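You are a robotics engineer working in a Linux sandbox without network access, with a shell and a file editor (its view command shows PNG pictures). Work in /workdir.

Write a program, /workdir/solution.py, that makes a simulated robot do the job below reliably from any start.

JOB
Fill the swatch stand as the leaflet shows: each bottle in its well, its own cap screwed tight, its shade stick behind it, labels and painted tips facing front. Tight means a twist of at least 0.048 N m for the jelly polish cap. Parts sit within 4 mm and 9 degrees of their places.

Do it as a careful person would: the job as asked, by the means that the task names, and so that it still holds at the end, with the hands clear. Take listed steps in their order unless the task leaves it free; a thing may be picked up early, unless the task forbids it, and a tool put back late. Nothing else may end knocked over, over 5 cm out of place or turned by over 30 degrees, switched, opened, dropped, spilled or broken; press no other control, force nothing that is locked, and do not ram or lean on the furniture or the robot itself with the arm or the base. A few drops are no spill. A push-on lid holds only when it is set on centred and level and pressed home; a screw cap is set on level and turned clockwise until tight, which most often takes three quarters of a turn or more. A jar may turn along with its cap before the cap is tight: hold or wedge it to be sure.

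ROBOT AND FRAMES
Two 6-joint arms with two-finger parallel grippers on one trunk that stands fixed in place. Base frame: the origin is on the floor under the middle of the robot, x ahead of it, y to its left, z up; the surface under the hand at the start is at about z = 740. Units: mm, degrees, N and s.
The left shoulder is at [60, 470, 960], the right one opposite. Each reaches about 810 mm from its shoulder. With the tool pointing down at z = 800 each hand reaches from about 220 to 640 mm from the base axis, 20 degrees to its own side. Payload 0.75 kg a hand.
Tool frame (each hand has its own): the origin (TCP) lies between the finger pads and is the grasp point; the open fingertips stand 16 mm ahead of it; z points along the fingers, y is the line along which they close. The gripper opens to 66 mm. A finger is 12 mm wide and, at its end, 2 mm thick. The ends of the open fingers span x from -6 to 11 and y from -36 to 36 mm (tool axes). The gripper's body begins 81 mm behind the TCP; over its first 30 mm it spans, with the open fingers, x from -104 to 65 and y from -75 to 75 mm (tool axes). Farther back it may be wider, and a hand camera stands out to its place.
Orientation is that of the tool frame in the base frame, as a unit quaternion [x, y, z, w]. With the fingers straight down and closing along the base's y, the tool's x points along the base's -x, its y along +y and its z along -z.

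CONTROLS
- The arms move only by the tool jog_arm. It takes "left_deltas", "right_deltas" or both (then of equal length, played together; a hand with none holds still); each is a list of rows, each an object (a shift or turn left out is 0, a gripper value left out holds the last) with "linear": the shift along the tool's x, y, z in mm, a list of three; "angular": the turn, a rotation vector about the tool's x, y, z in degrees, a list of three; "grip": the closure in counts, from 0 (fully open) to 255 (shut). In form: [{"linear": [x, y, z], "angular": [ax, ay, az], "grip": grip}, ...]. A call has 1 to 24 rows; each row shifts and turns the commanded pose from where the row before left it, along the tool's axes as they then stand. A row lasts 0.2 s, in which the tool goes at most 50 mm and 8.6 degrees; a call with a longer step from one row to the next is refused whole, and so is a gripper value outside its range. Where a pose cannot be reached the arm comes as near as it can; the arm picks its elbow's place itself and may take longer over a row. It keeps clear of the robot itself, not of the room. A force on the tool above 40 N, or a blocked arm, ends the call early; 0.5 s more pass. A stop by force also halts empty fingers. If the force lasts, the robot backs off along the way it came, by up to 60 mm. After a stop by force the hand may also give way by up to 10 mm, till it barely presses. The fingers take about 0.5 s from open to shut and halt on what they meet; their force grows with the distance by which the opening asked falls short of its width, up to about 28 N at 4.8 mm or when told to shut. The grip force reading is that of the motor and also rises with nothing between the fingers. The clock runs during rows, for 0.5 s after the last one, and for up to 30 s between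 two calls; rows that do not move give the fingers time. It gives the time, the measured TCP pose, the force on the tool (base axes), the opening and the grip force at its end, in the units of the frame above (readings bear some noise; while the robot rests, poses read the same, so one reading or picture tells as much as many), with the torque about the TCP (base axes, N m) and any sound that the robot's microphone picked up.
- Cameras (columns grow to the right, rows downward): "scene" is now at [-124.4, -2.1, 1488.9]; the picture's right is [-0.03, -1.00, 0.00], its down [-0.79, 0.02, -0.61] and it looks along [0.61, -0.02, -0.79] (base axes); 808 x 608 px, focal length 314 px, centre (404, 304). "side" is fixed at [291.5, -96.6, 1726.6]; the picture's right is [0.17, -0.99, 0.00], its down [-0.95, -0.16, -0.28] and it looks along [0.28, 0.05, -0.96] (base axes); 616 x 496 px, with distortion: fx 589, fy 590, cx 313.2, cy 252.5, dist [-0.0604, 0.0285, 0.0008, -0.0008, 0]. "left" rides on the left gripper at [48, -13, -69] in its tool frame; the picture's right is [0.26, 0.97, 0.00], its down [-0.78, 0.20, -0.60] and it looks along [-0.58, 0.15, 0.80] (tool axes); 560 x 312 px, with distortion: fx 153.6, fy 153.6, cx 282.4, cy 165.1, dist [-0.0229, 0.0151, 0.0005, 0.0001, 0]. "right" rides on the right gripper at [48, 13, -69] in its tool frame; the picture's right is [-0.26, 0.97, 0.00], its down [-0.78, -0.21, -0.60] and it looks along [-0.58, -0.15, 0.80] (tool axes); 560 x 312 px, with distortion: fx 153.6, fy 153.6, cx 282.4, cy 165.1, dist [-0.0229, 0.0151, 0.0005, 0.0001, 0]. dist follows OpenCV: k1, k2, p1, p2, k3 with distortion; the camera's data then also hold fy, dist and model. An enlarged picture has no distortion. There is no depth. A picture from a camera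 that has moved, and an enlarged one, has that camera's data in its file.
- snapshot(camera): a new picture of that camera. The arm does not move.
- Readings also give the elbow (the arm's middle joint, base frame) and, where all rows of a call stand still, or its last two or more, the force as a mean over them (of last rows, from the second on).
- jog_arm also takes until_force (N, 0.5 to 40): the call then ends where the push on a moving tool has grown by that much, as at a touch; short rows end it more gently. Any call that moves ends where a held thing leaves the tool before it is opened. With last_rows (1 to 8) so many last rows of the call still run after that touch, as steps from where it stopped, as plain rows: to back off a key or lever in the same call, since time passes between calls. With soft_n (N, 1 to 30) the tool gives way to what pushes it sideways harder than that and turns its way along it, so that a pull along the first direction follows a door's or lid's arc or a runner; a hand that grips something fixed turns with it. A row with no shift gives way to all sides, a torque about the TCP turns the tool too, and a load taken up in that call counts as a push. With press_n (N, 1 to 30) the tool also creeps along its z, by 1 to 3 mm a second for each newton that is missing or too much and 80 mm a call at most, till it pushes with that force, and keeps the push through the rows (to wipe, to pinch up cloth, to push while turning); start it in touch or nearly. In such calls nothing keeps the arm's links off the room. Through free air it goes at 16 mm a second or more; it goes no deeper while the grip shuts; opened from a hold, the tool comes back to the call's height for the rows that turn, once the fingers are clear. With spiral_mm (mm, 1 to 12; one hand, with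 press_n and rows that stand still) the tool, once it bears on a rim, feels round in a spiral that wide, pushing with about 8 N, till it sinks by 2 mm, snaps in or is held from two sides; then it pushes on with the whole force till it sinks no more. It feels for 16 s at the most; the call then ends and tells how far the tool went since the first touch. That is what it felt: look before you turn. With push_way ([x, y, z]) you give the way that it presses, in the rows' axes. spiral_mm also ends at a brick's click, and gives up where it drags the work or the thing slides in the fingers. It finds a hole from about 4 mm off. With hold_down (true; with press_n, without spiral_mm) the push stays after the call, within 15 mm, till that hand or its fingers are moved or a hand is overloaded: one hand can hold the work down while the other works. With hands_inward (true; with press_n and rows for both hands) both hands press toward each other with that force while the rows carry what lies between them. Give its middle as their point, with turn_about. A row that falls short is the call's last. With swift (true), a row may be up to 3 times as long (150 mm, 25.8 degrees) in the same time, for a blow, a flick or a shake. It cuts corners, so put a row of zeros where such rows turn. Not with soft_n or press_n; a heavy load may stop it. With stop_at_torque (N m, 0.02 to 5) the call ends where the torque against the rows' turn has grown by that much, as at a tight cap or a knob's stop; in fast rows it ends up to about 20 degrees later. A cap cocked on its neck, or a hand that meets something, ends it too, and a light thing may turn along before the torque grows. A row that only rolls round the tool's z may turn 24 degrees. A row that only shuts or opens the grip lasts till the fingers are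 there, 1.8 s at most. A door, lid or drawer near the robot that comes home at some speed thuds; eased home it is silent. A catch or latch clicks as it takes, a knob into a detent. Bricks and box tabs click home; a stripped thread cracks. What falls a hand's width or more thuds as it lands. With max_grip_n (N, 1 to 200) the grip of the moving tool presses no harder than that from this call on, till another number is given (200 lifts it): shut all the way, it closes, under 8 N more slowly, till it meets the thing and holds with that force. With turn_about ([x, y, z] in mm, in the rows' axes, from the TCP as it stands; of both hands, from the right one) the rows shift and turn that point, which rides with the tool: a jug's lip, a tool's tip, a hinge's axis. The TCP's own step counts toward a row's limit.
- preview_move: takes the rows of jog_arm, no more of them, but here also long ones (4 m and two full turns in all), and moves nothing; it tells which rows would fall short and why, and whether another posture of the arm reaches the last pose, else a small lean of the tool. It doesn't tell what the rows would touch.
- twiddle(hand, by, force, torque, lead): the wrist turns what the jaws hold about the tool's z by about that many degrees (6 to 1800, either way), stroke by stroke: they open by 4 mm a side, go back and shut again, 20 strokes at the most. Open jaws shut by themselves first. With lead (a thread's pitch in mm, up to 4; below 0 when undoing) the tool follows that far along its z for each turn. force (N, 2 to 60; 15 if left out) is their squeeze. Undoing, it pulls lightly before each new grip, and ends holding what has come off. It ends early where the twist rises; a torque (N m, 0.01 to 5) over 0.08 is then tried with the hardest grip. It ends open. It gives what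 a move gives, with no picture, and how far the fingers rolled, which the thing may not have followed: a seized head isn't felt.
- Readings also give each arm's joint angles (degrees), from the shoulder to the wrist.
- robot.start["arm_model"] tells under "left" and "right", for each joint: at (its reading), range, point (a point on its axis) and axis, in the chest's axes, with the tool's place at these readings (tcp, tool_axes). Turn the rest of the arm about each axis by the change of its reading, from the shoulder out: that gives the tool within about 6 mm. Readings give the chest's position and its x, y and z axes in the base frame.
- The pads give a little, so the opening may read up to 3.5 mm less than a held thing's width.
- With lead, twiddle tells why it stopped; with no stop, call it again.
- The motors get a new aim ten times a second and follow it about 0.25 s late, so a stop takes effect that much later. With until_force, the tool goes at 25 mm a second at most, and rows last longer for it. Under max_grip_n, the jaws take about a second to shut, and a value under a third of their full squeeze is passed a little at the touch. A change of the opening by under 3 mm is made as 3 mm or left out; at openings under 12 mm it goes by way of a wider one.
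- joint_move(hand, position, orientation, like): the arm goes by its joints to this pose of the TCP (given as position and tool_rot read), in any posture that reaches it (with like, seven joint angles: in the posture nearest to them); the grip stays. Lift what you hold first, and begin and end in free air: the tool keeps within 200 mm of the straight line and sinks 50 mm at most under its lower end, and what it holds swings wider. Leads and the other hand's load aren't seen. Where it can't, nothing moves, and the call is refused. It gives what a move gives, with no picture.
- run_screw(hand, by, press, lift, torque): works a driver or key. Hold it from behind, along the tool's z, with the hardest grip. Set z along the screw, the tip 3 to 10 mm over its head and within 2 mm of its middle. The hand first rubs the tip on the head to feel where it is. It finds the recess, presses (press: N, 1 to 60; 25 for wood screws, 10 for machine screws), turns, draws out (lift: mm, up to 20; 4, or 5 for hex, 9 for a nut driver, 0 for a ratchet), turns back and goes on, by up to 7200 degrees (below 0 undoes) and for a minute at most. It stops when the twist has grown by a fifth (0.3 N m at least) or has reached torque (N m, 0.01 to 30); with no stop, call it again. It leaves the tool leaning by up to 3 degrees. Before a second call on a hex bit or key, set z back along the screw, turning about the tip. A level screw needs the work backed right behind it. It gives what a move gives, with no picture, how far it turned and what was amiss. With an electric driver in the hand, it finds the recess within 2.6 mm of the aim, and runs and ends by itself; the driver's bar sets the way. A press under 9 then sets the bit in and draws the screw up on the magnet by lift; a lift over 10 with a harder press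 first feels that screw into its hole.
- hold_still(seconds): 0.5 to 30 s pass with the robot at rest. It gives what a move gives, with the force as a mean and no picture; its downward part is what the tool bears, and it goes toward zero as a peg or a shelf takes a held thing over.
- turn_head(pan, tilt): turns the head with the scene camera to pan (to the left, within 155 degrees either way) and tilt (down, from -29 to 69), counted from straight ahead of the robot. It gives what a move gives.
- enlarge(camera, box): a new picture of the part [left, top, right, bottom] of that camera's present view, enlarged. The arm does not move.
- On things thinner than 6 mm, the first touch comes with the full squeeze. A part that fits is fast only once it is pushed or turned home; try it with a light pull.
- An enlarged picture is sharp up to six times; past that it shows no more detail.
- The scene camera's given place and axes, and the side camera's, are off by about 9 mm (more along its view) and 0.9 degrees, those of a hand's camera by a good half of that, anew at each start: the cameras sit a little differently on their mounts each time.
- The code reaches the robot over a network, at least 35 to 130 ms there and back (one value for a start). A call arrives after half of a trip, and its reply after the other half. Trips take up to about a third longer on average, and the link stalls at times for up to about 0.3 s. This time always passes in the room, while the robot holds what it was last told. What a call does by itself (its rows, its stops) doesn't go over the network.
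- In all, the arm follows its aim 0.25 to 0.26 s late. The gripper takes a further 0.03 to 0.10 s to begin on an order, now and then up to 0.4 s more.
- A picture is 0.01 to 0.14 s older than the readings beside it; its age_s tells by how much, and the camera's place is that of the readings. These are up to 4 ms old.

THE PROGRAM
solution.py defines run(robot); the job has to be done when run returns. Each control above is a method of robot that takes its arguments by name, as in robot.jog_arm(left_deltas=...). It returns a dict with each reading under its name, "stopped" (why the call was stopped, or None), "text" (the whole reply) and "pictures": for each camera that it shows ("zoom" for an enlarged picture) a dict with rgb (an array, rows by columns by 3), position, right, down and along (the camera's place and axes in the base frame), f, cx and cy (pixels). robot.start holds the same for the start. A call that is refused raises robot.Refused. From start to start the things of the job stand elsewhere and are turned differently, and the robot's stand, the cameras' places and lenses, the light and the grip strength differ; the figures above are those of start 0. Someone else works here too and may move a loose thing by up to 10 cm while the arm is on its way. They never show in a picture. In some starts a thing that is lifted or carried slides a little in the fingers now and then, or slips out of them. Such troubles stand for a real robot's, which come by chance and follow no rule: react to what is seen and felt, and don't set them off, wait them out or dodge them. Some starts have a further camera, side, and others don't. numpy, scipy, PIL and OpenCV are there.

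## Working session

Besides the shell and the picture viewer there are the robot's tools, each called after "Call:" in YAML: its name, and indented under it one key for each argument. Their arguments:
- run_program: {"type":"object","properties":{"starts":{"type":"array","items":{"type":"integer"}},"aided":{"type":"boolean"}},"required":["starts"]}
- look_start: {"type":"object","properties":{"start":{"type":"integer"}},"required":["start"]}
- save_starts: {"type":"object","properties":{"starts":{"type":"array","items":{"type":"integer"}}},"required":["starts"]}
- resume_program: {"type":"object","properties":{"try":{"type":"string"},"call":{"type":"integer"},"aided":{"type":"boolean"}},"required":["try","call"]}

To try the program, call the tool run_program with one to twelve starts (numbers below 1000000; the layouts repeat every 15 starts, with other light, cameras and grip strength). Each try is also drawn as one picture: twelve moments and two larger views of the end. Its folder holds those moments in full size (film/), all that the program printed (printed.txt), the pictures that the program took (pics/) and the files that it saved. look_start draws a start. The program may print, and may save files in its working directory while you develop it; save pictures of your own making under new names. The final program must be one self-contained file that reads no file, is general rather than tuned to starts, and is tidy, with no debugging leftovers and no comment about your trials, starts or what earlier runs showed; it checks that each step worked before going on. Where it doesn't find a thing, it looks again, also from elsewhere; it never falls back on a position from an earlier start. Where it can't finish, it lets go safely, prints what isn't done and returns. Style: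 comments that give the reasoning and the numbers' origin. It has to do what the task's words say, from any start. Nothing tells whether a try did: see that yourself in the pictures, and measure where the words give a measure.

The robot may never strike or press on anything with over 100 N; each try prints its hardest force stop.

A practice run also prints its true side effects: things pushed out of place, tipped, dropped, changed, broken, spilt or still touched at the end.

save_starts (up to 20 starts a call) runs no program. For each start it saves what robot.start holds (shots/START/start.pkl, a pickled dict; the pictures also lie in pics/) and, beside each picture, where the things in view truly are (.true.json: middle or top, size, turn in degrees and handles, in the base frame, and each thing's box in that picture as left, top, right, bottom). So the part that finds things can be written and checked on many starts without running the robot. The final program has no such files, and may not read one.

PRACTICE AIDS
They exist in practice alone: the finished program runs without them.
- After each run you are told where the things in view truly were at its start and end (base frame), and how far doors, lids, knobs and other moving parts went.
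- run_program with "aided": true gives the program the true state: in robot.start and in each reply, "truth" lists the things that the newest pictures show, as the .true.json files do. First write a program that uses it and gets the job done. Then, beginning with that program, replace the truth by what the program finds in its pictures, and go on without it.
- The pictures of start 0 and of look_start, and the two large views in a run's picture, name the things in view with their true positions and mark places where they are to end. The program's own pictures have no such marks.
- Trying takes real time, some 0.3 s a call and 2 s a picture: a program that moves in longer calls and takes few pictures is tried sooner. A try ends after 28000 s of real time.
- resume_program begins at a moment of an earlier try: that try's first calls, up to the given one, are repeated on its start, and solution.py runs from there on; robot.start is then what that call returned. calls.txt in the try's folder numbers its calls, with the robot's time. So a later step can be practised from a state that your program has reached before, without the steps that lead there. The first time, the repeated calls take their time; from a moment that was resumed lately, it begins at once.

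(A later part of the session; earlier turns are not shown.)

```bash
cd /workdir; cat src/e_world.py
```

```text
# --------------------------------------------------------------------------------------
# What the robot knows of the table, and how it looks at it
# --------------------------------------------------------------------------------------
FLIP = pose(turn(180 * Z))
FOUND, GOOD, SURE = 0.35, 0.65, 0.8     # merits (0 to 1) with which a thing counts as found, and so on
CLOSE = 230         # the focal length at which a hand's camera shows a whole part and the stand
INK = 0.15          # strokes at least this deep are print
CREEP = spread(0.2, 0.15)       # how far a part may move from one look to the next
# Doubts of a part's place in the hand, in the tool's axes: just taken, and after a slide. The pads
# leave it freest to turn about the line along which they close.
TAKEN, SLID = ((1.5, 3, 1.5), (0.8, 1, 0.8)), ((3, 7, 3), (3, 0.7, 3))


def bulky(view, where=True):
    """The pixels of coloured things beside the mat that are too wide (27 mm) to be parts."""
    ground = view.on_level(view.pixels, TABLE_Z)
    beside = (abs(ground[..., 1]) > 312) | (ground[..., 0] < MAT_FRONT - 2)
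    coloured = ((view.colours[1] != 0) & beside & where).astype(np.uint8)
    return cv2.morphologyEx(coloured, cv2.MORPH_OPEN, view.square(27))


class World:
    def __init__(self, robot):
        self.belief = Belief()
        self.arms = [Arm(robot, self.belief, name) for name in ('left', 'right')]
        self.head = Body(self.belief)
        self.eye = Camera(robot, 'scene', self.head, HERE)
        self.kit = kit = Kit(self.belief)
        bottles = [Bottle(kit, shade) for shade in range(6)]
        self.parts = (bottles + [Cap(kit, shade, bottles[shade]) for shade in range(6)]
                      + [Stick(kit, shade) for shade in range(6)])
        self.clutter = []

    def obstacles(self, *without):
        """(solid, pose) of the blocks and of the parts that are not in a hand."""
        bodies = self.kit.blocks + [part for part in self.parts if part.at_rest]
        return [shape for body in bodies if body not in without for shape in body.shapes]

    def fences(self):
        """(solid, pose) of what else the hands have to keep off."""
        return [(solid, HERE) for solid in self.clutter + [LEAFLET]] + [(PLATFORM, self.arms[0].base.pose)]

    def screens(self, view, *without):
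        """(solid, pose) of all that may be in a view's way."""
        screens = self.obstacles(*without)
        for arm in self.arms:
            screens += finger_shapes(arm.tool, arm.hand.opening, FINGER_ENDS, FINGER_ROOTS)
            if arm.camera is not view.camera:
                screens += [(solid, arm.tool) for solid in PALM]
            if arm.load and arm.load not in without:
                screens += arm.load.shapes
        return screens

    # ---- learning from a view
    def fit(self, view, body):
        """Lay a body's outline onto a view's edges, and correct the belief by that. Gives the
        share of the outline that was found."""
        belief, frame, eye = self.belief, body.pose, view.pose
        before, pivot = belief.save(), apply(frame, body.middle)
        rates = body.rates(pivot) - view.camera.rates(pivot)
        doubt = rates @ belief.doubt @ rates.T + spread(0.002, 0.005)
        gain = belief.doubt @ rates.T @ np.linalg.inv(doubt)

        def take_in(twist):
            for _ in range(2):      # the second time for what is not linear
                seen = eye @ inverse(view.pose) @ body.pose
                belief.correct(gain @ twist_between(seen, motion(twist, pivot) @ frame, body.middle))

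        def marks_at(twist):
            take_in(twist)
            screens = self.screens(view, *[body] * (body in self.parts))
            marks = moved(eye @ inverse(view.pose), body.marks(view, screens))
            belief.restore(before)
            return marks

        twist, doubt_after, share = align(view, marks_at, pivot, doubt)
        take_in(twist)
        belief.doubt -= gain @ (doubt - doubt_after) @ gain.T
        return share

    def choose(self, trials, least=FOUND):
        """Go through trials, each of which changes the belief and yields a merit, till one is sure.
        The best one's belief is kept and its merit given; none below least counts."""
        before = self.belief.save()
        best, kept = 0.0, before
        for merit in trials:
            if merit > max(best, least):
                best, kept = merit, self.belief.save()
            self.belief.restore(before)
            if best >= SURE:
                break
        self.belief.restore(kept)
        return best

    def locate(self, view):
        """Learn from the blocks' outlines where the camera is and where they are. The block that
        shows most goes first. If they fit poorly, a hand's camera is put in more doubt and the mat
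        also gets to go first; and if the stand then fits far better elsewhere, it has been shoved."""
        def block_trials(block, doubtful):
            yield self.fit(view, block)
            if doubtful and block is self.kit.stand and counts[block] >= 60:
                block.loosen(sliding(1.5, 5))
                share = self.fit(view, block)
                yield 0.7 * share * (share > SURE)

        def trials(blocks):
            mat_first = sorted(blocks, key=lambda block: block is not mat)
            doubtful_ones = [(mat_first, True)] + [(blocks, True)] * (blocks != mat_first)
            for order, doubtful in [(blocks, False)] + doubtful_ones * (view.camera is not self.eye):
                view.camera.bearer.loosen(spread(0.8, 5) * doubtful)
                for block in order:
                    block.loosen(sliding(0.02, 0.1) * (block is not mat))
                shares = {block: self.choose(block_trials(block, doubtful), 0.45) for block in order}
                merit = np.average(list(shares.values()), weights=[counts[block] for block in order])
                if doubtful:        # the farther the camera has to jump, the likelier the edges are false ones
                    merit /= 1.03 + np.linalg.norm(view.pose[:3, 3] - eye) / 80
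                outcomes[merit] = shares
                yield merit

        mat, screens, eye = self.kit.mat, self.screens(view), view.pose[:3, 3]
        counts = {block: count for block in self.kit.landmarks if (count := len(block.marks(view, screens))) >= 15}
        outcomes = {0: dict.fromkeys(counts, 0)}
        best = self.choose(trials(sorted(counts, key=counts.get, reverse=True)), 0.1) if counts else 0
        view.shares = outcomes[best]
        return view

    def hand_view(self, arm, part=None):
        """Look with a hand's camera, at a part and what is below it if one is given."""
        if not part:
            return self.locate(arm.camera.look())
        corners = np.vstack([apply(frame, solid.corners) for solid, frame in part.shapes])
        focal = max(CLOSE, 1.4 * np.linalg.norm(corners[0] - arm.camera.pose[:3, 3]))       # 1.4 pixels a mm
        return self.locate(arm.camera.look(focal, np.vstack([corners + 8 * Z, corners - 20 * Z])))

    # ---- the kit
    def find_blocks(self, view):
        """See that the stand and the mat are where they are thought to be, and give the merit of that.
        Unless it is sure they are searched for, since a well's pitch away much of them still fits."""
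        def trials():
            for searched in ([], [stand], [mat, stand]):
                stand.loosen(sliding(0.3, 1))
                for block in searched:
                    marks = visible_marks(view, outlines[block], block.pose, self.screens(view))
                    found = sweep(view, marks, apply(block.pose, block.middle), 110)
                    block.move_to(block.bearer, found @ block.pose)
                    block.loosen(sliding(1.5, 3))
                shares = self.locate(view).shares
                yield (0.85 if searched else 0.92) * min(shares.get(mat, 0), shares.get(stand, 0))

        mat, stand, *fixtures = self.kit.landmarks
        # The wells are left out: filled, their outlines would fit between the bottles.
        outlines = {mat: [block.solids[0] for block in [mat] + fixtures], stand: stand.solids + self.kit.bars}
        return self.choose(trials(), 0.45)

    def find_kit(self):
        """Find the kit anywhere on the table before the robot, and set the frame by it. Tells
        whether it was found."""
        def trials():
            self.head.move_to(self.belief, shift((-550, 0, TABLE_Z - 740)) @ told)      # the table is at about 740
            marks = visible_marks(view, [block.solids[0] for block in self.kit.landmarks], HERE, [])
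            self.head.move_to(self.belief, inverse(sweep(view, marks, 0 * Z, 210)) @ self.head.pose)
            self.head.loosen(spread(0.7, 8))        # the camera's told pose is off by about that
            self.head.loosen(sliding(1, 4), 0 * Z)
            for block in self.kit.landmarks[2:]:    # the fixtures' places are measured to about that
                block.loosen(sliding(0.3, 1))
            yield self.find_blocks(view)

        view = self.eye.look(600)
        told = camera_pose(view.picture)
        if not self.choose(trials()):
            return False
        kit = told @ inverse(view.pose)
        for arm in self.arms:
            arm.base.move_to(self.belief, inverse(pose(turn(yaw_of(kit) * Z), kit[:3, 3])))     # the kit is level
            arm.base.loosen(spread((0.2, 0.2, 1), 15), 0 * Z)
        bare = view.project(grid(range(-200, -110, 10), range(-200, 200, 10), [TABLE_Z]))[0]
        self.eye.grey = np.median(view.sample(bare), 0)
        return True

    def find_clutter(self, view):
        """Fence in the big coloured things beside the kit. On the side that faces the camera,
        which is the kit's side, their outline in the picture is their outline on the table."""
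        ground = view.on_level(view.pixels, TABLE_Z)
        near = (abs(ground[..., 1]) < 560) & (ground[..., 0] > -260) & (ground[..., 0] < 150)
        count, labels = cv2.connectedComponents(bulky(view, near))
        self.clutter = []
        for label in range(1, count):
            outline = cv2.convexHull(ground[labels == label][:, :2].astype(np.float32))
            outline = cv2.approxPolyDP(outline, 2, True)[:, 0]
            self.clutter.append(Solid([(x, y, z) for x, y in outline for z in (TABLE_Z, 60)], spacing=6))

    def calibrate_camera(self, arm):
        """Find the camera's true place on the hand from the fingers' outlines at three openings,
        and the table's colour. The hand must be over the bare table."""
        def trials():
            arm.camera.loosen(spread(1.0, (4, 4, 8), arm.camera.pose[:3, :3]))
            shares = []
            for width in (66, 40, 20):
                arm.open_to(width)
                view = arm.camera.look(340, apply(arm.tool, [5 * Z]))
                shares.append(self.fit(view, arm.hand))
                if width == 66:
                    grey = np.percentile(view.picture['rgb'].reshape(-1, 3), 75, axis=0)
            arm.camera.grey = grey
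            arm.camera.scale_doubt(0)
            yield min(shares)

        return self.choose(trials(), GOOD)

    # ---- judging a part's pose
    def ink(self, part, view, frame):
        """How deep the strokes are where a part's number should be (0 to 1); None if out of sight."""
        points, eye = apply(frame, part.printed[0]), view.pose[:3, 3]
        if (unit(eye - points[0]) @ frame[:3, :3] @ part.printed[1] < 0.3 or not view.shows(points).all()
                or hidden(eye, points, self.screens(view, part)).mean() > 0.3):
            return None
        values = view.sample(view.project(points)[0]).mean(1)
        picture = values.reshape(len(np.unique(part.printed[0][:, 1])), -1)
        paper = cv2.morphologyEx(picture, cv2.MORPH_CLOSE, np.ones((7, 7)))
        return float(np.percentile(1 - picture / np.maximum(paper, 1), 85))

    def read_label(self, part, view):
        """A bottle has the same outline from behind: turn its pose round if the label says so."""
        if isinstance(part, Bottle) and not part.is_at(part.goal):
            front, back = self.ink(part, view, part.pose), self.ink(part, view, part.pose @ FLIP)
            if front is not None and front < INK or back is not None and back > INK:
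                part.lay(part.pose @ FLIP, 0.3)

    def paint(self, part, view, strict=False):
        """Where a view has a part's colour. The navy stand has the hue of Ice, but less chroma."""
        chroma, shades = view.colours
        mask = shades == part.shade
        if strict and part.shade == 2:
            mask &= (chroma > 24) | ~view.cover(self.kit.stand.shapes)
        return mask.astype(np.float32)

    def rims(self, part, view, frame, screens):
        """Pixels 1.3 mm inside and outside of the outline of a part's painted solids."""
        marks = visible_marks(view, part.solids[-2:], frame, screens, True)
        pixels, normals = view.normals(marks)
        offsets = normals * 1.3 * view.focal / view.project(marks[:, :1])[1]
        return pixels - offsets, pixels + offsets

    def likeness(self, part, view, mask, frame):
        """How far (0 to 1) a view has a part's colour and number where a pose has them."""
        inside = self.rims(part, view, frame, self.screens(view, part))[0]
        if len(inside) < 20 or not view.shows(apply(frame, part.painted), 20):
            return 0.0
        stickers = view.cover([(solid, frame) for solid in part.stickers])
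        painted = view.sample(inside, stickers.astype(np.float32)) < 0.1
        likeness = view.sample(inside, mask) @ painted / max(painted.sum(), 15)
        if isinstance(part, Stick) or (isinstance(part, Cap) and not part.shade):
            front, back = (self.ink(part, view, frame @ turned) for turned in (HERE, FLIP))
            if front is not None:
                likeness *= 1 if front > INK else 0.4
            elif back is not None:      # a stick's back is blank, as are most false finds of white
                likeness *= 0.4 if back > INK else 0.9 if part.shade else 0.6
        return likeness

    def merit(self, part, view, mask):
        """Fit a part at rest to a view, and tell how sure it then is that it's there."""
        share = self.fit(view, part)
        self.read_label(part, view)
        if not part.seated and gap(part.shapes, self.obstacles(part), 0) < -3:
            return 0.0
        # Grey is everywhere, so for a white part the outline counts twice.
        return share ** (1 if part.shade else 2) * self.likeness(part, view, mask, part.pose)

    # ---- searching for parts
    def unlike_surroundings(self, part, view):
        """How far (0 to 1) each pixel stands out from the bare table, mat or block that it is on."""
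        grey, result = view.image.mean(2), np.zeros(view.image.shape[:2], np.float32)
        taken = view.cover(self.screens(view, part, *self.kit.blocks) + [(solid, HERE) for solid in self.clutter])
        taken |= view.on_level(view.pixels, TABLE_Z)[..., 0] > LEAFLET.corners[:, 0].min()
        for block in self.kit.blocks[::-1]:
            region = view.cover(block.shapes) | (block is self.kit.table)
            bare = cv2.erode((region & ~taken).astype(np.float32), view.square(5))
            usual, share = (cv2.blur(image, view.square(70).shape) for image in (grey * bare, bare))
            usual /= share + 1e-6
            # On a dark top white is lighter; on a light one its shaded side is darker.
            result += bare * (np.where(usual > 110, abs(grey - usual), grey - usual) / 20).clip(0, 1)
            taken |= region
        return result

    def guesses(self, part, view, mask, rests):
        """The likeliest poses of a part in these rests, under the blobs of its colour that
        nothing else explains."""
        printed = patch(WELLS[part.shade] + BAR, 4, 21) if part.shade else patch(BAR + 5 * X, 10, 142)
        alike = [other for other in self.parts if other is not part and other.shade == part.shade]
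        explained = [shape for other in alike for shape in other.shapes] + [(printed, self.kit.stand.pose)]
        mask = mask * ~view.cover(explained + [(solid, HERE) for solid in self.clutter])
        mask *= 1 - cv2.dilate(bulky(view), view.square(20))        # such as the floor beside the table
        if not part.shade:
            mask *= self.unlike_surroundings(part, view)
        blobs = cv2.GaussianBlur(mask, (0, 0), 5 * view.scale) - cv2.blur(mask, view.square(60).shape)
        peaks = np.argwhere((blobs > 0.15) & (blobs == cv2.dilate(blobs, view.square(14))))
        nudges = grid(range(-8, 9, 2), range(-8, 9, 2), [0])[:, None, :2] * view.scale
        fences, guesses = self.clutter + [LEAFLET], []
        for pixel, rest, block in product(peaks[np.argsort(-blobs[tuple(peaks.T)])][:10, ::-1],
                                          rests, self.kit.blocks[:4]):
            height = apply(part.resting(rest, part.painted, Z, block.top), part.painted)[2]
            over = view.on_level(pixel, height)
            tried = []
            for yaw in range(0, 180 if rest[2, 2] > 0.9 else 360, 15):
                frame = part.resting(turn(yaw * Z) @ rest, part.painted, over, block.top)
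                spot = apply(frame, part.middle) * (1, 1, 0)
                if self.kit.block_under(spot) is not block or min(fence.distance(spot) for fence in fences) < -5:
                    continue
                inside, outside = self.rims(part, view, frame, [])
                if len(inside) >= 25:
                    fits = (view.sample(inside + nudges, mask) - view.sample(outside + nudges, mask)).mean(1)
                    nudge = view.on_level(pixel + nudges[fits.argmax(), 0], height) - over
                    tried.append((fits.max(), shift(nudge) @ frame))
            guesses += sorted(tried, key=lambda guess: -guess[0])[:3]
        return [frame for fit, frame in sorted(guesses, key=lambda guess: -guess[0])[:12] if fit > 0.15]

    def track(self, part, view):
        """Trials of a part at rest where it last was."""
        mask = self.paint(part, view)
        part.loosen(CREEP)
        yield self.merit(part, view, mask)
        part.lay(part.pose, 1.6)
        yield 0.9 * self.merit(part, view, mask)

    def search(self, part, views, rests):
        """Trials of a part where it last was and in its free seats or, given rests, anywhere."""
        for view in views:
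            mask = self.paint(part, view, True)
            if rests:
                guesses = self.guesses(part, view, mask, rests)
            else:
                if part.bearer and view.shows(apply(part.pose, part.painted), 20):
                    yield from self.track(part, view)
                free = [seat for seat in part.seat_poses
                        if not any(other.is_at(seat) for other in self.parts if other is not part)]
                guesses = [seat @ lean for lean in part.leans for seat in free]
            for guess in guesses:
                if self.likeness(part, view, mask, guess) > FOUND:
                    part.lay(guess)
                    yield self.merit(part, view, mask)

    def find(self, parts, views):
        """Find parts in views, trying the likelier things first. White comes last, since it is
        told from its surroundings only once the rest is known. A part that was seen from near by
        to be in its place needs less to be believed there."""
        merits = {}
        for part in sorted(parts, key=lambda part: not part.shade):
            placed = part.is_at(part.goal)
            merits[part] = self.choose(self.search(part, views, None), FOUND / (2 if placed else 1))
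            if not merits[part]:
                part.move_to(None)
            elif placed and part.is_at(part.goal):
                merits[part] += 1
        for rests in (slice(1), slice(1), slice(1, None)):      # twice, since parts hide each other
            for part in [part for part, merit in merits.items() if merit < GOOD]:
                least = max(1.25 * merits[part], FOUND)
                merits[part] = self.choose(self.search(part, views, part.rests[rests]), least) or merits[part]
        return merits

    def survey(self):
        """Find the blocks and all loose parts with the head's camera; the arms must be parked.
        What is not clearly seen on the mat or near it is looked for all round it."""
        view = self.eye.look(600)
        self.find_blocks(view)
        self.find_clutter(view)
        views, wanted = [], [part for part in self.parts if part.at_rest or not part.bearer]
        for places in (grid([20], (220, 0, -240), [0]), grid((-170, 20), (420, 150, -150, -420), [0])):
            views += [self.locate(self.eye.look(1600, [place])) for place in places]
            wanted = [part for part, merit in self.find(wanted, views).items() if merit < GOOD]
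            if not wanted:
                break

    # ---- following a part from near by
    def watch(self, part, arm, anew=False):
        """Look at a part at rest with a hand's camera, and correct its place. Looked at anew, it
        may turn out to lie otherwise or elsewhere."""
        view = self.hand_view(arm, part)
        if not (self.find([part], [view])[part] if anew else self.choose(self.track(part, view), FOUND / 2)):
            raise Trouble(f'{part.name} is not where it was thought to be')
        return view

    def views_across(self, arm, part):
        """The view that a parked hand has of a part, if enough of that and of the stand shows in it."""
        before, view = self.belief.save(), self.hand_view(arm, part)
        if view.shares.get(self.kit.stand, 0) < 0.6:    # the hand may be farther off than was thought
            self.belief.restore(before)
            arm.hand.loosen(spread(3, 10))
            self.locate(view)
        if view.shares.get(self.kit.stand, 0) > 0.5 and len(part.marks(view, self.screens(view, part))) >= 25:
            return [view]
        self.belief.restore(before)
        return []

    def watch_load(self, arm, across=False):
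        """Look at what a hand holds, and correct its place in the hand. Earlier looks count on,
        since they may have shown what is now hidden, unless a slide fits clearly better.

        The hand's own camera lies in the plane in which a part swings between the fingers, and
        hardly sees that swing. The parked hand's camera sees it from across the table.
        """
        def trials():
            slid = spread(*SLID, arm.tool[:3, :3])
            for doubt, weight in ((CREEP, 1), (slid, 0.9), (9 * slid, 0.82)):
                part.loosen(doubt, apply(arm.tool, PINCH))
                yield weight * np.mean([self.fit(view, part) for view in others + [own]])

        part = arm.load
        own = self.hand_view(arm, part)
        others = self.views_across(self.arms[arm is self.arms[0]], part) if across else []
        if not self.choose(trials()):
            raise Trouble(f'{part.name} does not show in the {arm.name} hand')
        return own
```

```bash
cd /workdir; cat src/b_model.py
```

```text
# --------------------------------------------------------------------------------------
# The kit, measured in enlarged pictures. All work is done in the frame in which the kit is
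# first seen: its origin is the middle of the row of wells on the stand's top, x points to the
# back, y to the left.
# --------------------------------------------------------------------------------------
# The shades from left to right, as the leaflet and the stand's print have them.
NAMES = ('01 Snow', '02 Coral', '03 Ice', '04 Blush', '05 Dusk', '06 Reef')
COLOURS = np.array([(235, 232, 228), (225, 100, 45), (115, 170, 220),
                    (220, 115, 160), (115, 60, 175), (25, 140, 120)], float)
# The colours less their grey. Beside a coloured part its hue fades; beside a white one any
# edge counts.
HUES = unit(COLOURS - COLOURS.mean(1, keepdims=True)) * (np.arange(6) > 0)[:, None]
LIGHTER, DARKER = np.ones(3), -np.ones(3)
NAVY = np.array([50, 60, 80])       # the stand
TABLE_Z, MAT_Z, MAT_FRONT = -32.0, -24.0, -95.0
WELLS = [np.array([0, 46 * (2.5 - i), 0]) for i in range(6)]
SLOTS = [well + 44.7 * X for well in WELLS]
BAR = -26.2 * X     # before each well is a bar of its shade, with its name in white behind it
LEAFLET = box((145, 3000), (-2000, 2000), (TABLE_Z, 330), spacing=2000)     # it stands somewhere in here
PLATFORM = box((-300, 230), (-700, 700), (600, 850), spacing=500)       # the robot's, in the base frame


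def patch(middle, half_x, half_y, step=(0, 0, 0), spacing=9):
    """A flat rectangle on the stand's top."""
    return box(middle[0] + np.array([-half_x, half_x]), middle[1] + np.array([-half_y, half_y]),
               (0, 0.02), step=step, spacing=spacing)


def sliding(angle, distance):
    """The doubt of a thing that may have slid on a level top."""
    return spread((0, 0, angle), (distance, distance, 0))


class Block(Body):
    """A box that bears things, with patches on its top."""

    def __init__(self, bearer, solid, patches=()):
        super().__init__(bearer)
        self.solids, self.patches = [solid], list(patches)
        self.middle, self.top = solid.middle, solid.corners[:, 2].max()

    def marks(self, view, screens):
        return visible_marks(view, self.solids + self.patches, self.pose, screens)

    def is_under(self, point):
        return self.solids[0].distance(np.r_[apply(inverse(self.pose), point)[:2], self.middle[2]]) < 0


class Kit:
    """The stand lies loose on a mat, to which the caps' rack and the sticks' holders are fixed."""

    def __init__(self, belief):
        self.table = Block(belief, box((-400, 400), (-900, 900), (TABLE_Z - 50, TABLE_Z), spacing=500))
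        self.mat = Block(belief, box((MAT_FRONT, 124.7), (-309.7, 309.7), (TABLE_Z, MAT_Z), step=LIGHTER, spacing=6))
        self.bars = [patch(well + BAR, 1.75, 18.95, NAVY - colour, 3) for well, colour in zip(WELLS, COLOURS)]
        holes = ([patch(well, 8.7, 11.75, LIGHTER, 3) for well in WELLS]
                 + [patch(slot, 1.65, 5.75, LIGHTER, 2) for slot in SLOTS])
        self.stand = Block(self.mat, box((-30.4, 60.85), (-141.8, 141.8), (MAT_Z, 0), spacing=4), self.bars + holes)
        self.rack = Block(self.mat, box((-78, 7.9), (-298.2, -172.4), (MAT_Z, 5.7), step=DARKER, spacing=3))
        self.holders = [Block(self.mat, box((74.8, 96.6), (side * 178.4, side * 298), (MAT_Z, -5.2),
                                            step=DARKER, spacing=3)) for side in (1, -1)]
        self.landmarks = [self.mat, self.stand, self.rack] + self.holders
        self.blocks = [self.table] + self.landmarks

    def block_under(self, point):
        return max((block for block in self.blocks if block.is_under(point)),
                   key=lambda block: block.top, default=self.table)


# --------------------------------------------------------------------------------------
# The hand, in the tool's frame
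# --------------------------------------------------------------------------------------
def finger(side, sections, **more):
    """A finger of the shut hand, from cross-sections (z, x from, x to, y from, y to)."""
    return Solid([(x, side * y, z) for z, x0, x1, y0, y1 in sections
                  for x in (x0, x1) for y in (y0, y1)], **more)


# The fingers are wedges that lean inward, so they pinch with their ends.
WEDGE = ((16, -0.3, 9.7, -0.1, 1.55), (-20, -14.1, 15.9, 3.5, 17.6))
PINCH = np.array([4.7, 0, 16])      # the middle between their ends
FINGER_ENDS = {side: finger(side, WEDGE, step=LIGHTER, spacing=1) for side in (1, -1)}
FINGER_ROOTS = {side: finger(side, (WEDGE[1], (-45, -25, 30, 6.5, 26), (-81, -30, 32, 10, 26)), spacing=6)
                for side in (1, -1)}
PALM = [box((-30, 30), (-75, 75), (-160, -81), spacing=12),      # rail and motor
        box((34, 65), (-27, 27), (-100, -62), spacing=6),        # camera
        box((-104, -30), (-30, 30), (-150, -81), spacing=12)]    # bracket


def finger_shapes(frame, opening, *sets):
    return [(fingers[side], frame @ shift(side * opening / 2 * Y)) for fingers in sets for side in (1, -1)]


def hand_shapes(frame, opening):
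    return finger_shapes(frame, opening, FINGER_ENDS, FINGER_ROOTS) + [(solid, frame) for solid in PALM]


def grasp_of(height, yaw, tilt, depth=2):
    """The tool's pose in a part's frame with the fingers' ends depth mm past the part's axis."""
    return hand_pose(height * Z, yaw, tilt) @ shift(depth * Z - PINCH)


# --------------------------------------------------------------------------------------
# The parts. A part's z runs up its axis and its front faces -x.
# --------------------------------------------------------------------------------------
Grasp = namedtuple('Grasp', 'tool width cost final')    # final: the part can be set into its goal so


class Part(Body):
    """What each kind of part tells of itself:

    solids    its shape; the last two have its colour
    middle    its centre of mass; painted is the middle of its colour
    printed   points on its number, and the way in which that faces
    stickers  where it may be white, whichever way it is turned
    rests     the turns in which it can lie or stand on a level top, the usual one first
    seats     (block, place) of the holes in which it may stand, its goal first; leans are the
              ways in which it may lean in one, and play is the doubt of its pose beyond those
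    grasps    with a positive tilt the camera is on the side of its foot
    overreach how much farther back it is taken in a seat
    leeways   (turn within the play of its goal, cost) with which it may be set in
    entries   (a point of it, the height of the mouth that this has to enter at its goal, whether
              it can be rocked on the rim there without swinging aside in the fingers)
    tolerance how well it is lined up over such a mouth in x and y: half of what the mouth allows
    stages    (place on the mat, cost) where it can be put down for a new grip
    topples   places on the mat from which, let go, it falls onto its better side
    lift      how far it has to rise to be well clear of a seat
    """
    spins = [HERE]      # turns that leave it as it is
    stickers, leans, leeways, overreach = [], [HERE], [(HERE, 0)], 0

    def __init__(self, kit, shade):
        super().__init__(kit.table)
        self.move_to(None)
        self.kit, self.shade, self.name = kit, shade, f'{type(self).__name__.lower()} {NAMES[shade]}'
        self.last_grasp, self.failed_grasps, self.final_grip = None, [], False
        self.turned = 0     # how far it has been screwed since it was last taken

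    @property
    def seat_poses(self):
        return [block.pose @ place for block, place in self.seats]

    @property
    def goal(self):
        return self.seat_poses[0]

    @property
    def at_rest(self):
        return isinstance(self.bearer, Block)

    def marks(self, view, screens):
        return visible_marks(view, self.solids, self.pose, screens, True)

    def topples(self, middle):
        return []

    def lying_stages(self, middle, rests):
        """On its side on the bare table, where it may roll or is hard to take again; so these are dear."""
        return [(self.resting(turn(yaw * Z) @ rest, self.middle, np.array([-170, middle + y]), TABLE_Z), 4)
                for rest in rests for y in (-150, 0, 150) for yaw in range(0, 360, 30)]

    def resting(self, rotation, point, over, level):
        """Its pose when it rests on a level top with a point of it over a place."""
        lowest = min((solid.corners @ rotation[2]).min() for solid in self.solids)
        return pose(rotation, np.r_[over[:2] - (rotation @ point)[:2], level - lowest])

    def fits_seat(self, frame, seat):
        """Whether a pose is one in a seat. There it can't be more than a little out of true."""
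        miss = inverse(seat) @ frame
        askew = min(np.linalg.norm(turn_of(miss @ spin)) for spin in self.spins)
        return askew < 15 and np.linalg.norm(miss[:3, 3] * (1, 1, 0.6)) < 4

    def is_at(self, seat):
        return self.at_rest and self.fits_seat(self.pose, seat)

    @property
    def seated(self):
        return any(map(self.is_at, self.seat_poses))

    def lay(self, frame, slack=1.0):
        """Take it to be at rest at about this pose: in a seat, or else on whatever is under it."""
        for (block, _), seat in zip(self.seats, self.seat_poses):
            if self.fits_seat(frame, seat):
                misses = [twist_between(seat @ lean, frame, self.painted)[3:] for lean in self.leans]
                self.move_to(block, seat @ self.leans[np.linalg.norm(misses, axis=1).argmin()])
                return self.loosen(self.play, seat[:3, 3])
        over, rotation = apply(frame, self.middle), frame[:3, :3]
        up = max(((rest @ spin[:3, :3])[2] for rest in self.rests for spin in self.spins), key=rotation[2].dot)
        level = Rotation.align_vectors([Z], [rotation @ up])[0].as_matrix() @ rotation
        block = self.kit.block_under(over)
        self.move_to(block, self.resting(level, self.middle, over, block.top))
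        self.loosen(spread((0.5, 0.5, 7), (3, 3, 0.4)) * slack ** 2)


class Bottle(Part):
    """Body and neck; the origin is under its foot."""
    middle, painted, lift = 16 * Z, 18 * Z, 28
    printed = grid([-8], np.arange(-5, 5.1, 0.5), np.arange(16, 26.1, 0.5)), -X
    stickers = [box((side * 7.8, side * 8), (-7.5, 7.5), (9, 26), spacing=9) for side in (1, -1)]
    rests = [np.eye(3), turn(90 * Y), turn(-90 * Y), turn(90 * X), turn(-90 * X)]
    play = spread((1, 1, 4), (0.7, 0.7, 0.3))
    grasps = [Grasp(grasp_of(21, yaw, tilt), 16 if yaw % 180 else 22, yaw % 180 / 60 + abs(tilt - 36) / 60,
                    yaw == 0 and 20 <= tilt <= 60)
              for yaw in (0, 90, 180, 270)
              for tilt in (-90, -70, -55, -25, 0, 12, 20, 28, 36, 44, 52, 60, 75, 90, 110)]
    entries, tolerance = [(0 * Z, 0, True)], np.array([0.9, 0.9])

    def __init__(self, kit, shade):
        super().__init__(kit, shade)
        levels = ((2.2, 0), (0.7, 0.9), (0, 2.6), (0, 28.3), (0.8, 30.1), (2.6, 30.9))
        body = [rounded(8 - inset, 11.1 - inset, 3.9 - 0.7 * inset, z) for inset, z in levels]
        self.solids = [Solid(np.vstack(corners), -HUES[shade])
                       for corners in (body, [ring(5.15, 30.5), ring(5.15, 39.8)])]
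        self.seats = [(kit.stand, shift(WELLS[shade] - 13 * Z))]

    def stages(self, middle):
        upright = [(pose(turn(yaw * Z), (x, middle + y, z)), cost)
                   for x, z, cost in ((-66, MAT_Z, 0), (-130, TABLE_Z, 0.6), (-180, TABLE_Z, 1))
                   for y in (-120, -60, -30, 0, 30, 60, 120) for yaw in range(0, 360, 15)]
        return upright + self.lying_stages(middle, self.rests[1:])


class Cap(Part):
    """Body and brush; the origin is the middle of its rim."""
    middle, painted, lift = 15 * Z, 15 * Z, 36
    printed = grid(np.arange(-4, 4.1, 0.5), np.arange(-4, 4.1, 0.5), [34.3]), Z
    stickers = [Solid(np.vstack([ring(6.6, 34.2), ring(6.6, 34.3)]), spacing=9)]
    rests = [turn(90 * Y), turn(180 * Y)]
    spins = [pose(turn(angle * Z)) for angle in range(0, 360, 15)]
    play = spread((1.5, 1.5, 0.1), (1.2, 1.2, 1.5))
    grasps = [Grasp(grasp_of(21, 0, tilt), 16.4, abs(tilt - 32) / 60, 12 <= tilt <= 65)
              for tilt in (-90, -70, -55, 0, 12, 20, 28, 36, 44, 52, 58, 65, 75, 90, 110, 130)]
    entries, tolerance = [(-24 * Z, 27, False), (0 * Z, 27, True)], np.array([0.7, 0.7])

    def __init__(self, kit, shade, bottle):
        super().__init__(kit, shade)
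        self.solids = [Solid(np.vstack(corners), -HUES[shade]) for corners in (
            [ring(8.2, 0), ring(8.2, 33.7), ring(7.6, 34.3)], [ring(1.5, 0.4, 8), ring(1.5, -24, 8)])]
        # Set on, its rim is at 22; tight, at 18.
        self.seats = [(kit.stand, shift(WELLS[shade] + 20 * Z))] + [
            (kit.rack, shift(hole)) for hole in grid((-60.5, -10.5), (-190, -235, -280), [kit.rack.top])]
        self.bottle = bottle

    @property
    def goal(self):
        """It follows the bottle's neck, since the bottle has play in its well."""
        seat = self.seat_poses[0]
        if self.bottle.is_at(self.bottle.goal):
            seat[:2, 3] = apply(self.bottle.pose, 40 * Z)[:2]
        return seat

    def stages(self, middle):
        return self.lying_stages(middle, self.rests[:1])


class Stick(Part):
    """A clear blade and the two halves of an arched, painted tip; the origin is under its foot."""
    middle, painted, lift = 47 * Z, 88 * Z, 28
    printed = grid([-0.7], np.arange(-4, 4.1, 0.4), np.arange(51, 63.1, 0.4)), -X
    rests = [turn(90 * Y), turn(-90 * Y)]
    # In a holder a touch can tip it back by 6 degrees, and to either side by 9.
    leans = [motion(np.array([aside, back, 0, 0, 0, 0]), 8 * Z) for aside in (0, 4, -4, 8, -8) for back in (0, 6)]
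    play = spread((1.2, 1.5, 3), (0.6, 0.5, 0.4))
    # Held any higher, its foot is out of the camera's view.
    grasps = [Grasp(grasp_of(69, 0, tilt, 5), 10.3, abs(tilt - 40) / 40, tilt <= 68)
              for tilt in (28, 36, 44, 50, 56, 62, 68, 75)]
    # These reach 6.5 mm past it, but in a slot it can tip back by 9 and so out of the fingers.
    overreach = 3
    # Lying flat, it is pinched with the fingers on the ground, 1.4 mm under its axis. Upright
    # fingers get more of it than those that touch with a corner.
    grasps += [Grasp(grasp_of(69, yaw, tilt, (1.4 - 5 * math.cos(tilt * RAD)) / math.sin(tilt * RAD)),
                     10.3, 8 + (90 - tilt) / 4, False) for yaw in (0, 180) for tilt in (60, 75, 90)]
    # The middle slots lie at the end of the arms' reach. Each degree by which it is turned and
    # leant toward a shoulder brings the wrist 3.6 mm nearer to that.
    leeways = [(pose(turn((angle, 0, angle))), (angle / 2.5) ** 2) for angle in (0, 2, -2, 3, -3, 4, -4)]
    entries, tolerance = [(0 * Z, 0, False)], np.array([0.45, 0.9])

    def __init__(self, kit, shade):
        super().__init__(kit, shade)
        # Only the foot and the tip show where it is lengthwise, so they get the most marks.
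        blade = [Solid([(x, side * y, z) for x in (-0.7, 0.7) for side in (1, -1) for y, z in edge], spacing=spacing)
                 for edge, spacing in ((((3.7, 0), (5.15, 1.6), (5.15, 5)), 0.6),
                                       (((5.15, 2), (5.15, 73.5), (2.5, 78)), 2))]
        arch = ((-1.5, -0.3, 75.9), (-1.2, 2, 76.2), (-0.1, 4.2, 77.4), (0.9, 5.45, 79.3))
        halves = [[(x + d, side * y, z) for x, y, low in arch for d in (0, 0.5) for z in (low, 100)]
                  for side in (1, -1)]
        self.solids = blade + [Solid(half, -HUES[shade], 0.8) for half in halves]
        # In the holders the sticks lean forward by their play.
        self.seats = [(kit.stand, shift(SLOTS[shade] - 18 * Z))] + [
            (holder, pose(turn(-2.3 * Y), (84.3, side * y, -21.6)))
            for holder, side in zip(kit.holders, (1, -1)) for y in (195, 238, 281)]

    def stages(self, middle):
        """It is laid face up on the mat with its upper part over the front edge, where the
        fingers can reach round it. Its centre of mass stays 11 mm inside of that edge. The plan
        ends 2 mm over the mat, since the fingers may meet the table first."""
        jutting = [(pose(turn(yaw * Z) @ self.rests[0], (MAT_FRONT, middle + y, MAT_Z + 2.7)) @ shift(-58 * Z), 0)
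                   for y in range(-60, 61, 15) for yaw in (145, 155, 165, 195, 205, 215)]
        return jutting + self.lying_stages(middle, self.rests[1:])

    def topples(self, middle):
        """Face down, it can't be taken so as to go in. It is then stood on the table, leaning back."""
        return [pose(turn(yaw * Z) @ turn(20 * Y), (x, middle + y, TABLE_Z + 0.5))
                for x in (-120, -170) for y in (-150, -50, 50, 150) for yaw in range(90, 271, 30)]
```

```bash
cd /workdir; ls runs/048_start750012 | head; cat dev/pick.py dev/sheet.py dev/callof.py dev/mk.sh; python dev/callof.py runs/048_start750012 424; python dev/callof.py runs/048_start750012 444; python dev/callof.py runs/048_start750012 459; cat runs/048_start750012/printed.txt; ls runs/048_start750012/pics | grep png | awk -F_ '$1>=395 && $1<=470' | tr '\n' ' '
```

```text
calls.txt
film
film.png
pics
printed.txt
solution.py
import sys,cv2,json,numpy as np
ims=[]
for a in sys.argv[2:]:
    if '_' in a: d=a; continue
    f=f'/workdir/runs/{d}/pics/{int(a):03d}_zoom'; im=cv2.imread(f+'.png')
    if json.load(open(f+'.json'))['position'][0]>0: im=im[::-1,::-1]
    c=(255*(cv2.resize(im,(500,int(500*im.shape[0]/im.shape[1])),interpolation=cv2.INTER_AREA)[:278]/255)**.75).astype(np.uint8)
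    cv2.putText(c,a,(4,18),0,.6,(0,0,255),2); ims.append(c)
W=int(sys.argv[1])
while len(ims)%W: ims.append(ims[0]*0)
cv2.imwrite('/workdir/pics/a.png',np.vstack([np.hstack(ims[i:i+W]) for i in range(0,len(ims),W)]))
import sys,glob,os,cv2,json,numpy as np
d,a,b=sys.argv[1],int(sys.argv[2]),int(sys.argv[3]); W=int(sys.argv[4]) if len(sys.argv)>4 else 3
fs=sorted((int(os.path.basename(f).split('_')[0]),f) for f in glob.glob(f'/workdir/runs/{d}/pics/*.png'))
ims=[]
for n,f in fs:
    if a<=n<=b:
        im=cv2.imread(f); j=json.load(open(f[:-3]+'json'))
        if j['position'][0]>0: im=im[::-1,::-1]
        s=560/im.shape[1]; im=cv2.resize(im,None,fx=s,fy=s,interpolation=cv2.INTER_AREA)
        c=np.zeros((420,560,3),np.uint8); c[:min(420,im.shape[0])]=im[:420,:560]
        c=(255*(c/255)**.75).astype(np.uint8)
        cv2.putText(c,str(n),(4,18),0,.6,(0,0,255),2); ims.append(c)
while len(ims)%W: ims.append(ims[0]*0)
cv2.imwrite('/workdir/pics/a.png',np.vstack([np.hstack(ims[i:i+W]) for i in range(0,len(ims),W)]))
import sys,glob,os
d='/workdir/runs/'+sys.argv[1]; pics=sorted(int(os.path.basename(f).split('_')[0]) for f in glob.glob(d+'/pics/*_zoom.png'))
L=open(d+'/calls.txt').read().split('\n'); calls=[i for i,l in enumerate(L) if 'enlarge' in l]
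i=calls[pics.index(int(sys.argv[2]))]; print(len(pics),len(calls)); print(*L[i-3:i+7],sep='\n')
#!/bin/bash
# mk.sh [resume checkpoint]  -> dev build
cd /workdir; (echo "import os; os.environ['OMP_NUM_THREADS']=os.environ['OPENBLAS_NUM_THREADS']='1'"; cat src/[a-y]_*.py dev/devlib.py; echo "RESUME='$1'"; echo "cv2.setNumThreads(1)"; [ -n "$2" ] && cat dev/$2) > solution.py; python -c "compile(open('/workdir/solution.py').read(),'s','exec')"
Trying again, since cap 01 Snow is not where it was thought to be.
The stand is filled and the caps are tight.
401_zoom.png 403_zoom.png 405_zoom.png 408_zoom.png 411_zoom.png 412_zoom.png 414_zoom.png 415_zoom.png 421_zoom.png 422_zoom.png 424_zoom.png 425_zoom.png 433_zoom.png 434_zoom.png 444_zoom.png 445_zoom.png 450_zoom.png 459_zoom.png 468_zoom.png 469_zoom.png 470_zoom.png Traceback (most recent call last):
  File "/workdir/dev/callof.py", line 3, in <module>
    L=open(d+'/calls.txt').read().split('\n'); calls=[i for i,l in enumerate(L) if 'enlarge' in l]
      ~~~~^^^^^^^^^^^^^^^^
FileNotFoundError: [Errno 2] No such file or directory: '/workdir/runs/runs/048_start750012/calls.txt'
Traceback (most recent call last):
  File "/workdir/dev/callof.py", line 3, in <module>
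    L=open(d+'/calls.txt').read().split('\n'); calls=[i for i,l in enumerate(L) if 'enlarge' in l]
      ~~~~^^^^^^^^^^^^^^^^
FileNotFoundError: [Errno 2] No such file or directory: '/workdir/runs/runs/048_start750012/calls.txt'
Traceback (most recent call last):
  File "/workdir/dev/callof.py", line 3, in <module>
    L=open(d+'/calls.txt').read().split('\n'); calls=[i for i,l in enumerate(L) if 'enlarge' in l]
      ~~~~^^^^^^^^^^^^^^^^
FileNotFoundError: [Errno 2] No such file or directory: '/workdir/runs/runs/048_start750012/calls.txt'
```

```bash
cd /workdir; python dev/callof.py 048_start750012 411; python dev/callof.py 048_start750012 444; python dev/pick.py 4 048_start750012 411 412 414 415 421 422 424 425 433 434 444 445 450 459
```

```text
437 437
365 692.4 s enlarge
366 699.1 s jog_arm
367 701.2 s jog_arm
368 701.3 s enlarge
369 701.7 s enlarge
370 704.9 s jog_arm
371 705.0 s enlarge
372 705.5 s enlarge
373 708.6 s jog_arm
374 710.4 s jog_arm
437 437
396 754.8 s jog_arm
397 758.0 s jog_arm
398 761.2 s jog_arm
399 761.3 s enlarge
400 762.1 s enlarge
401 764.3 s jog_arm
402 766.3 s jog_arm
403 767.4 s jog_arm
404 769.2 s jog_arm
405 769.3 s enlarge
```

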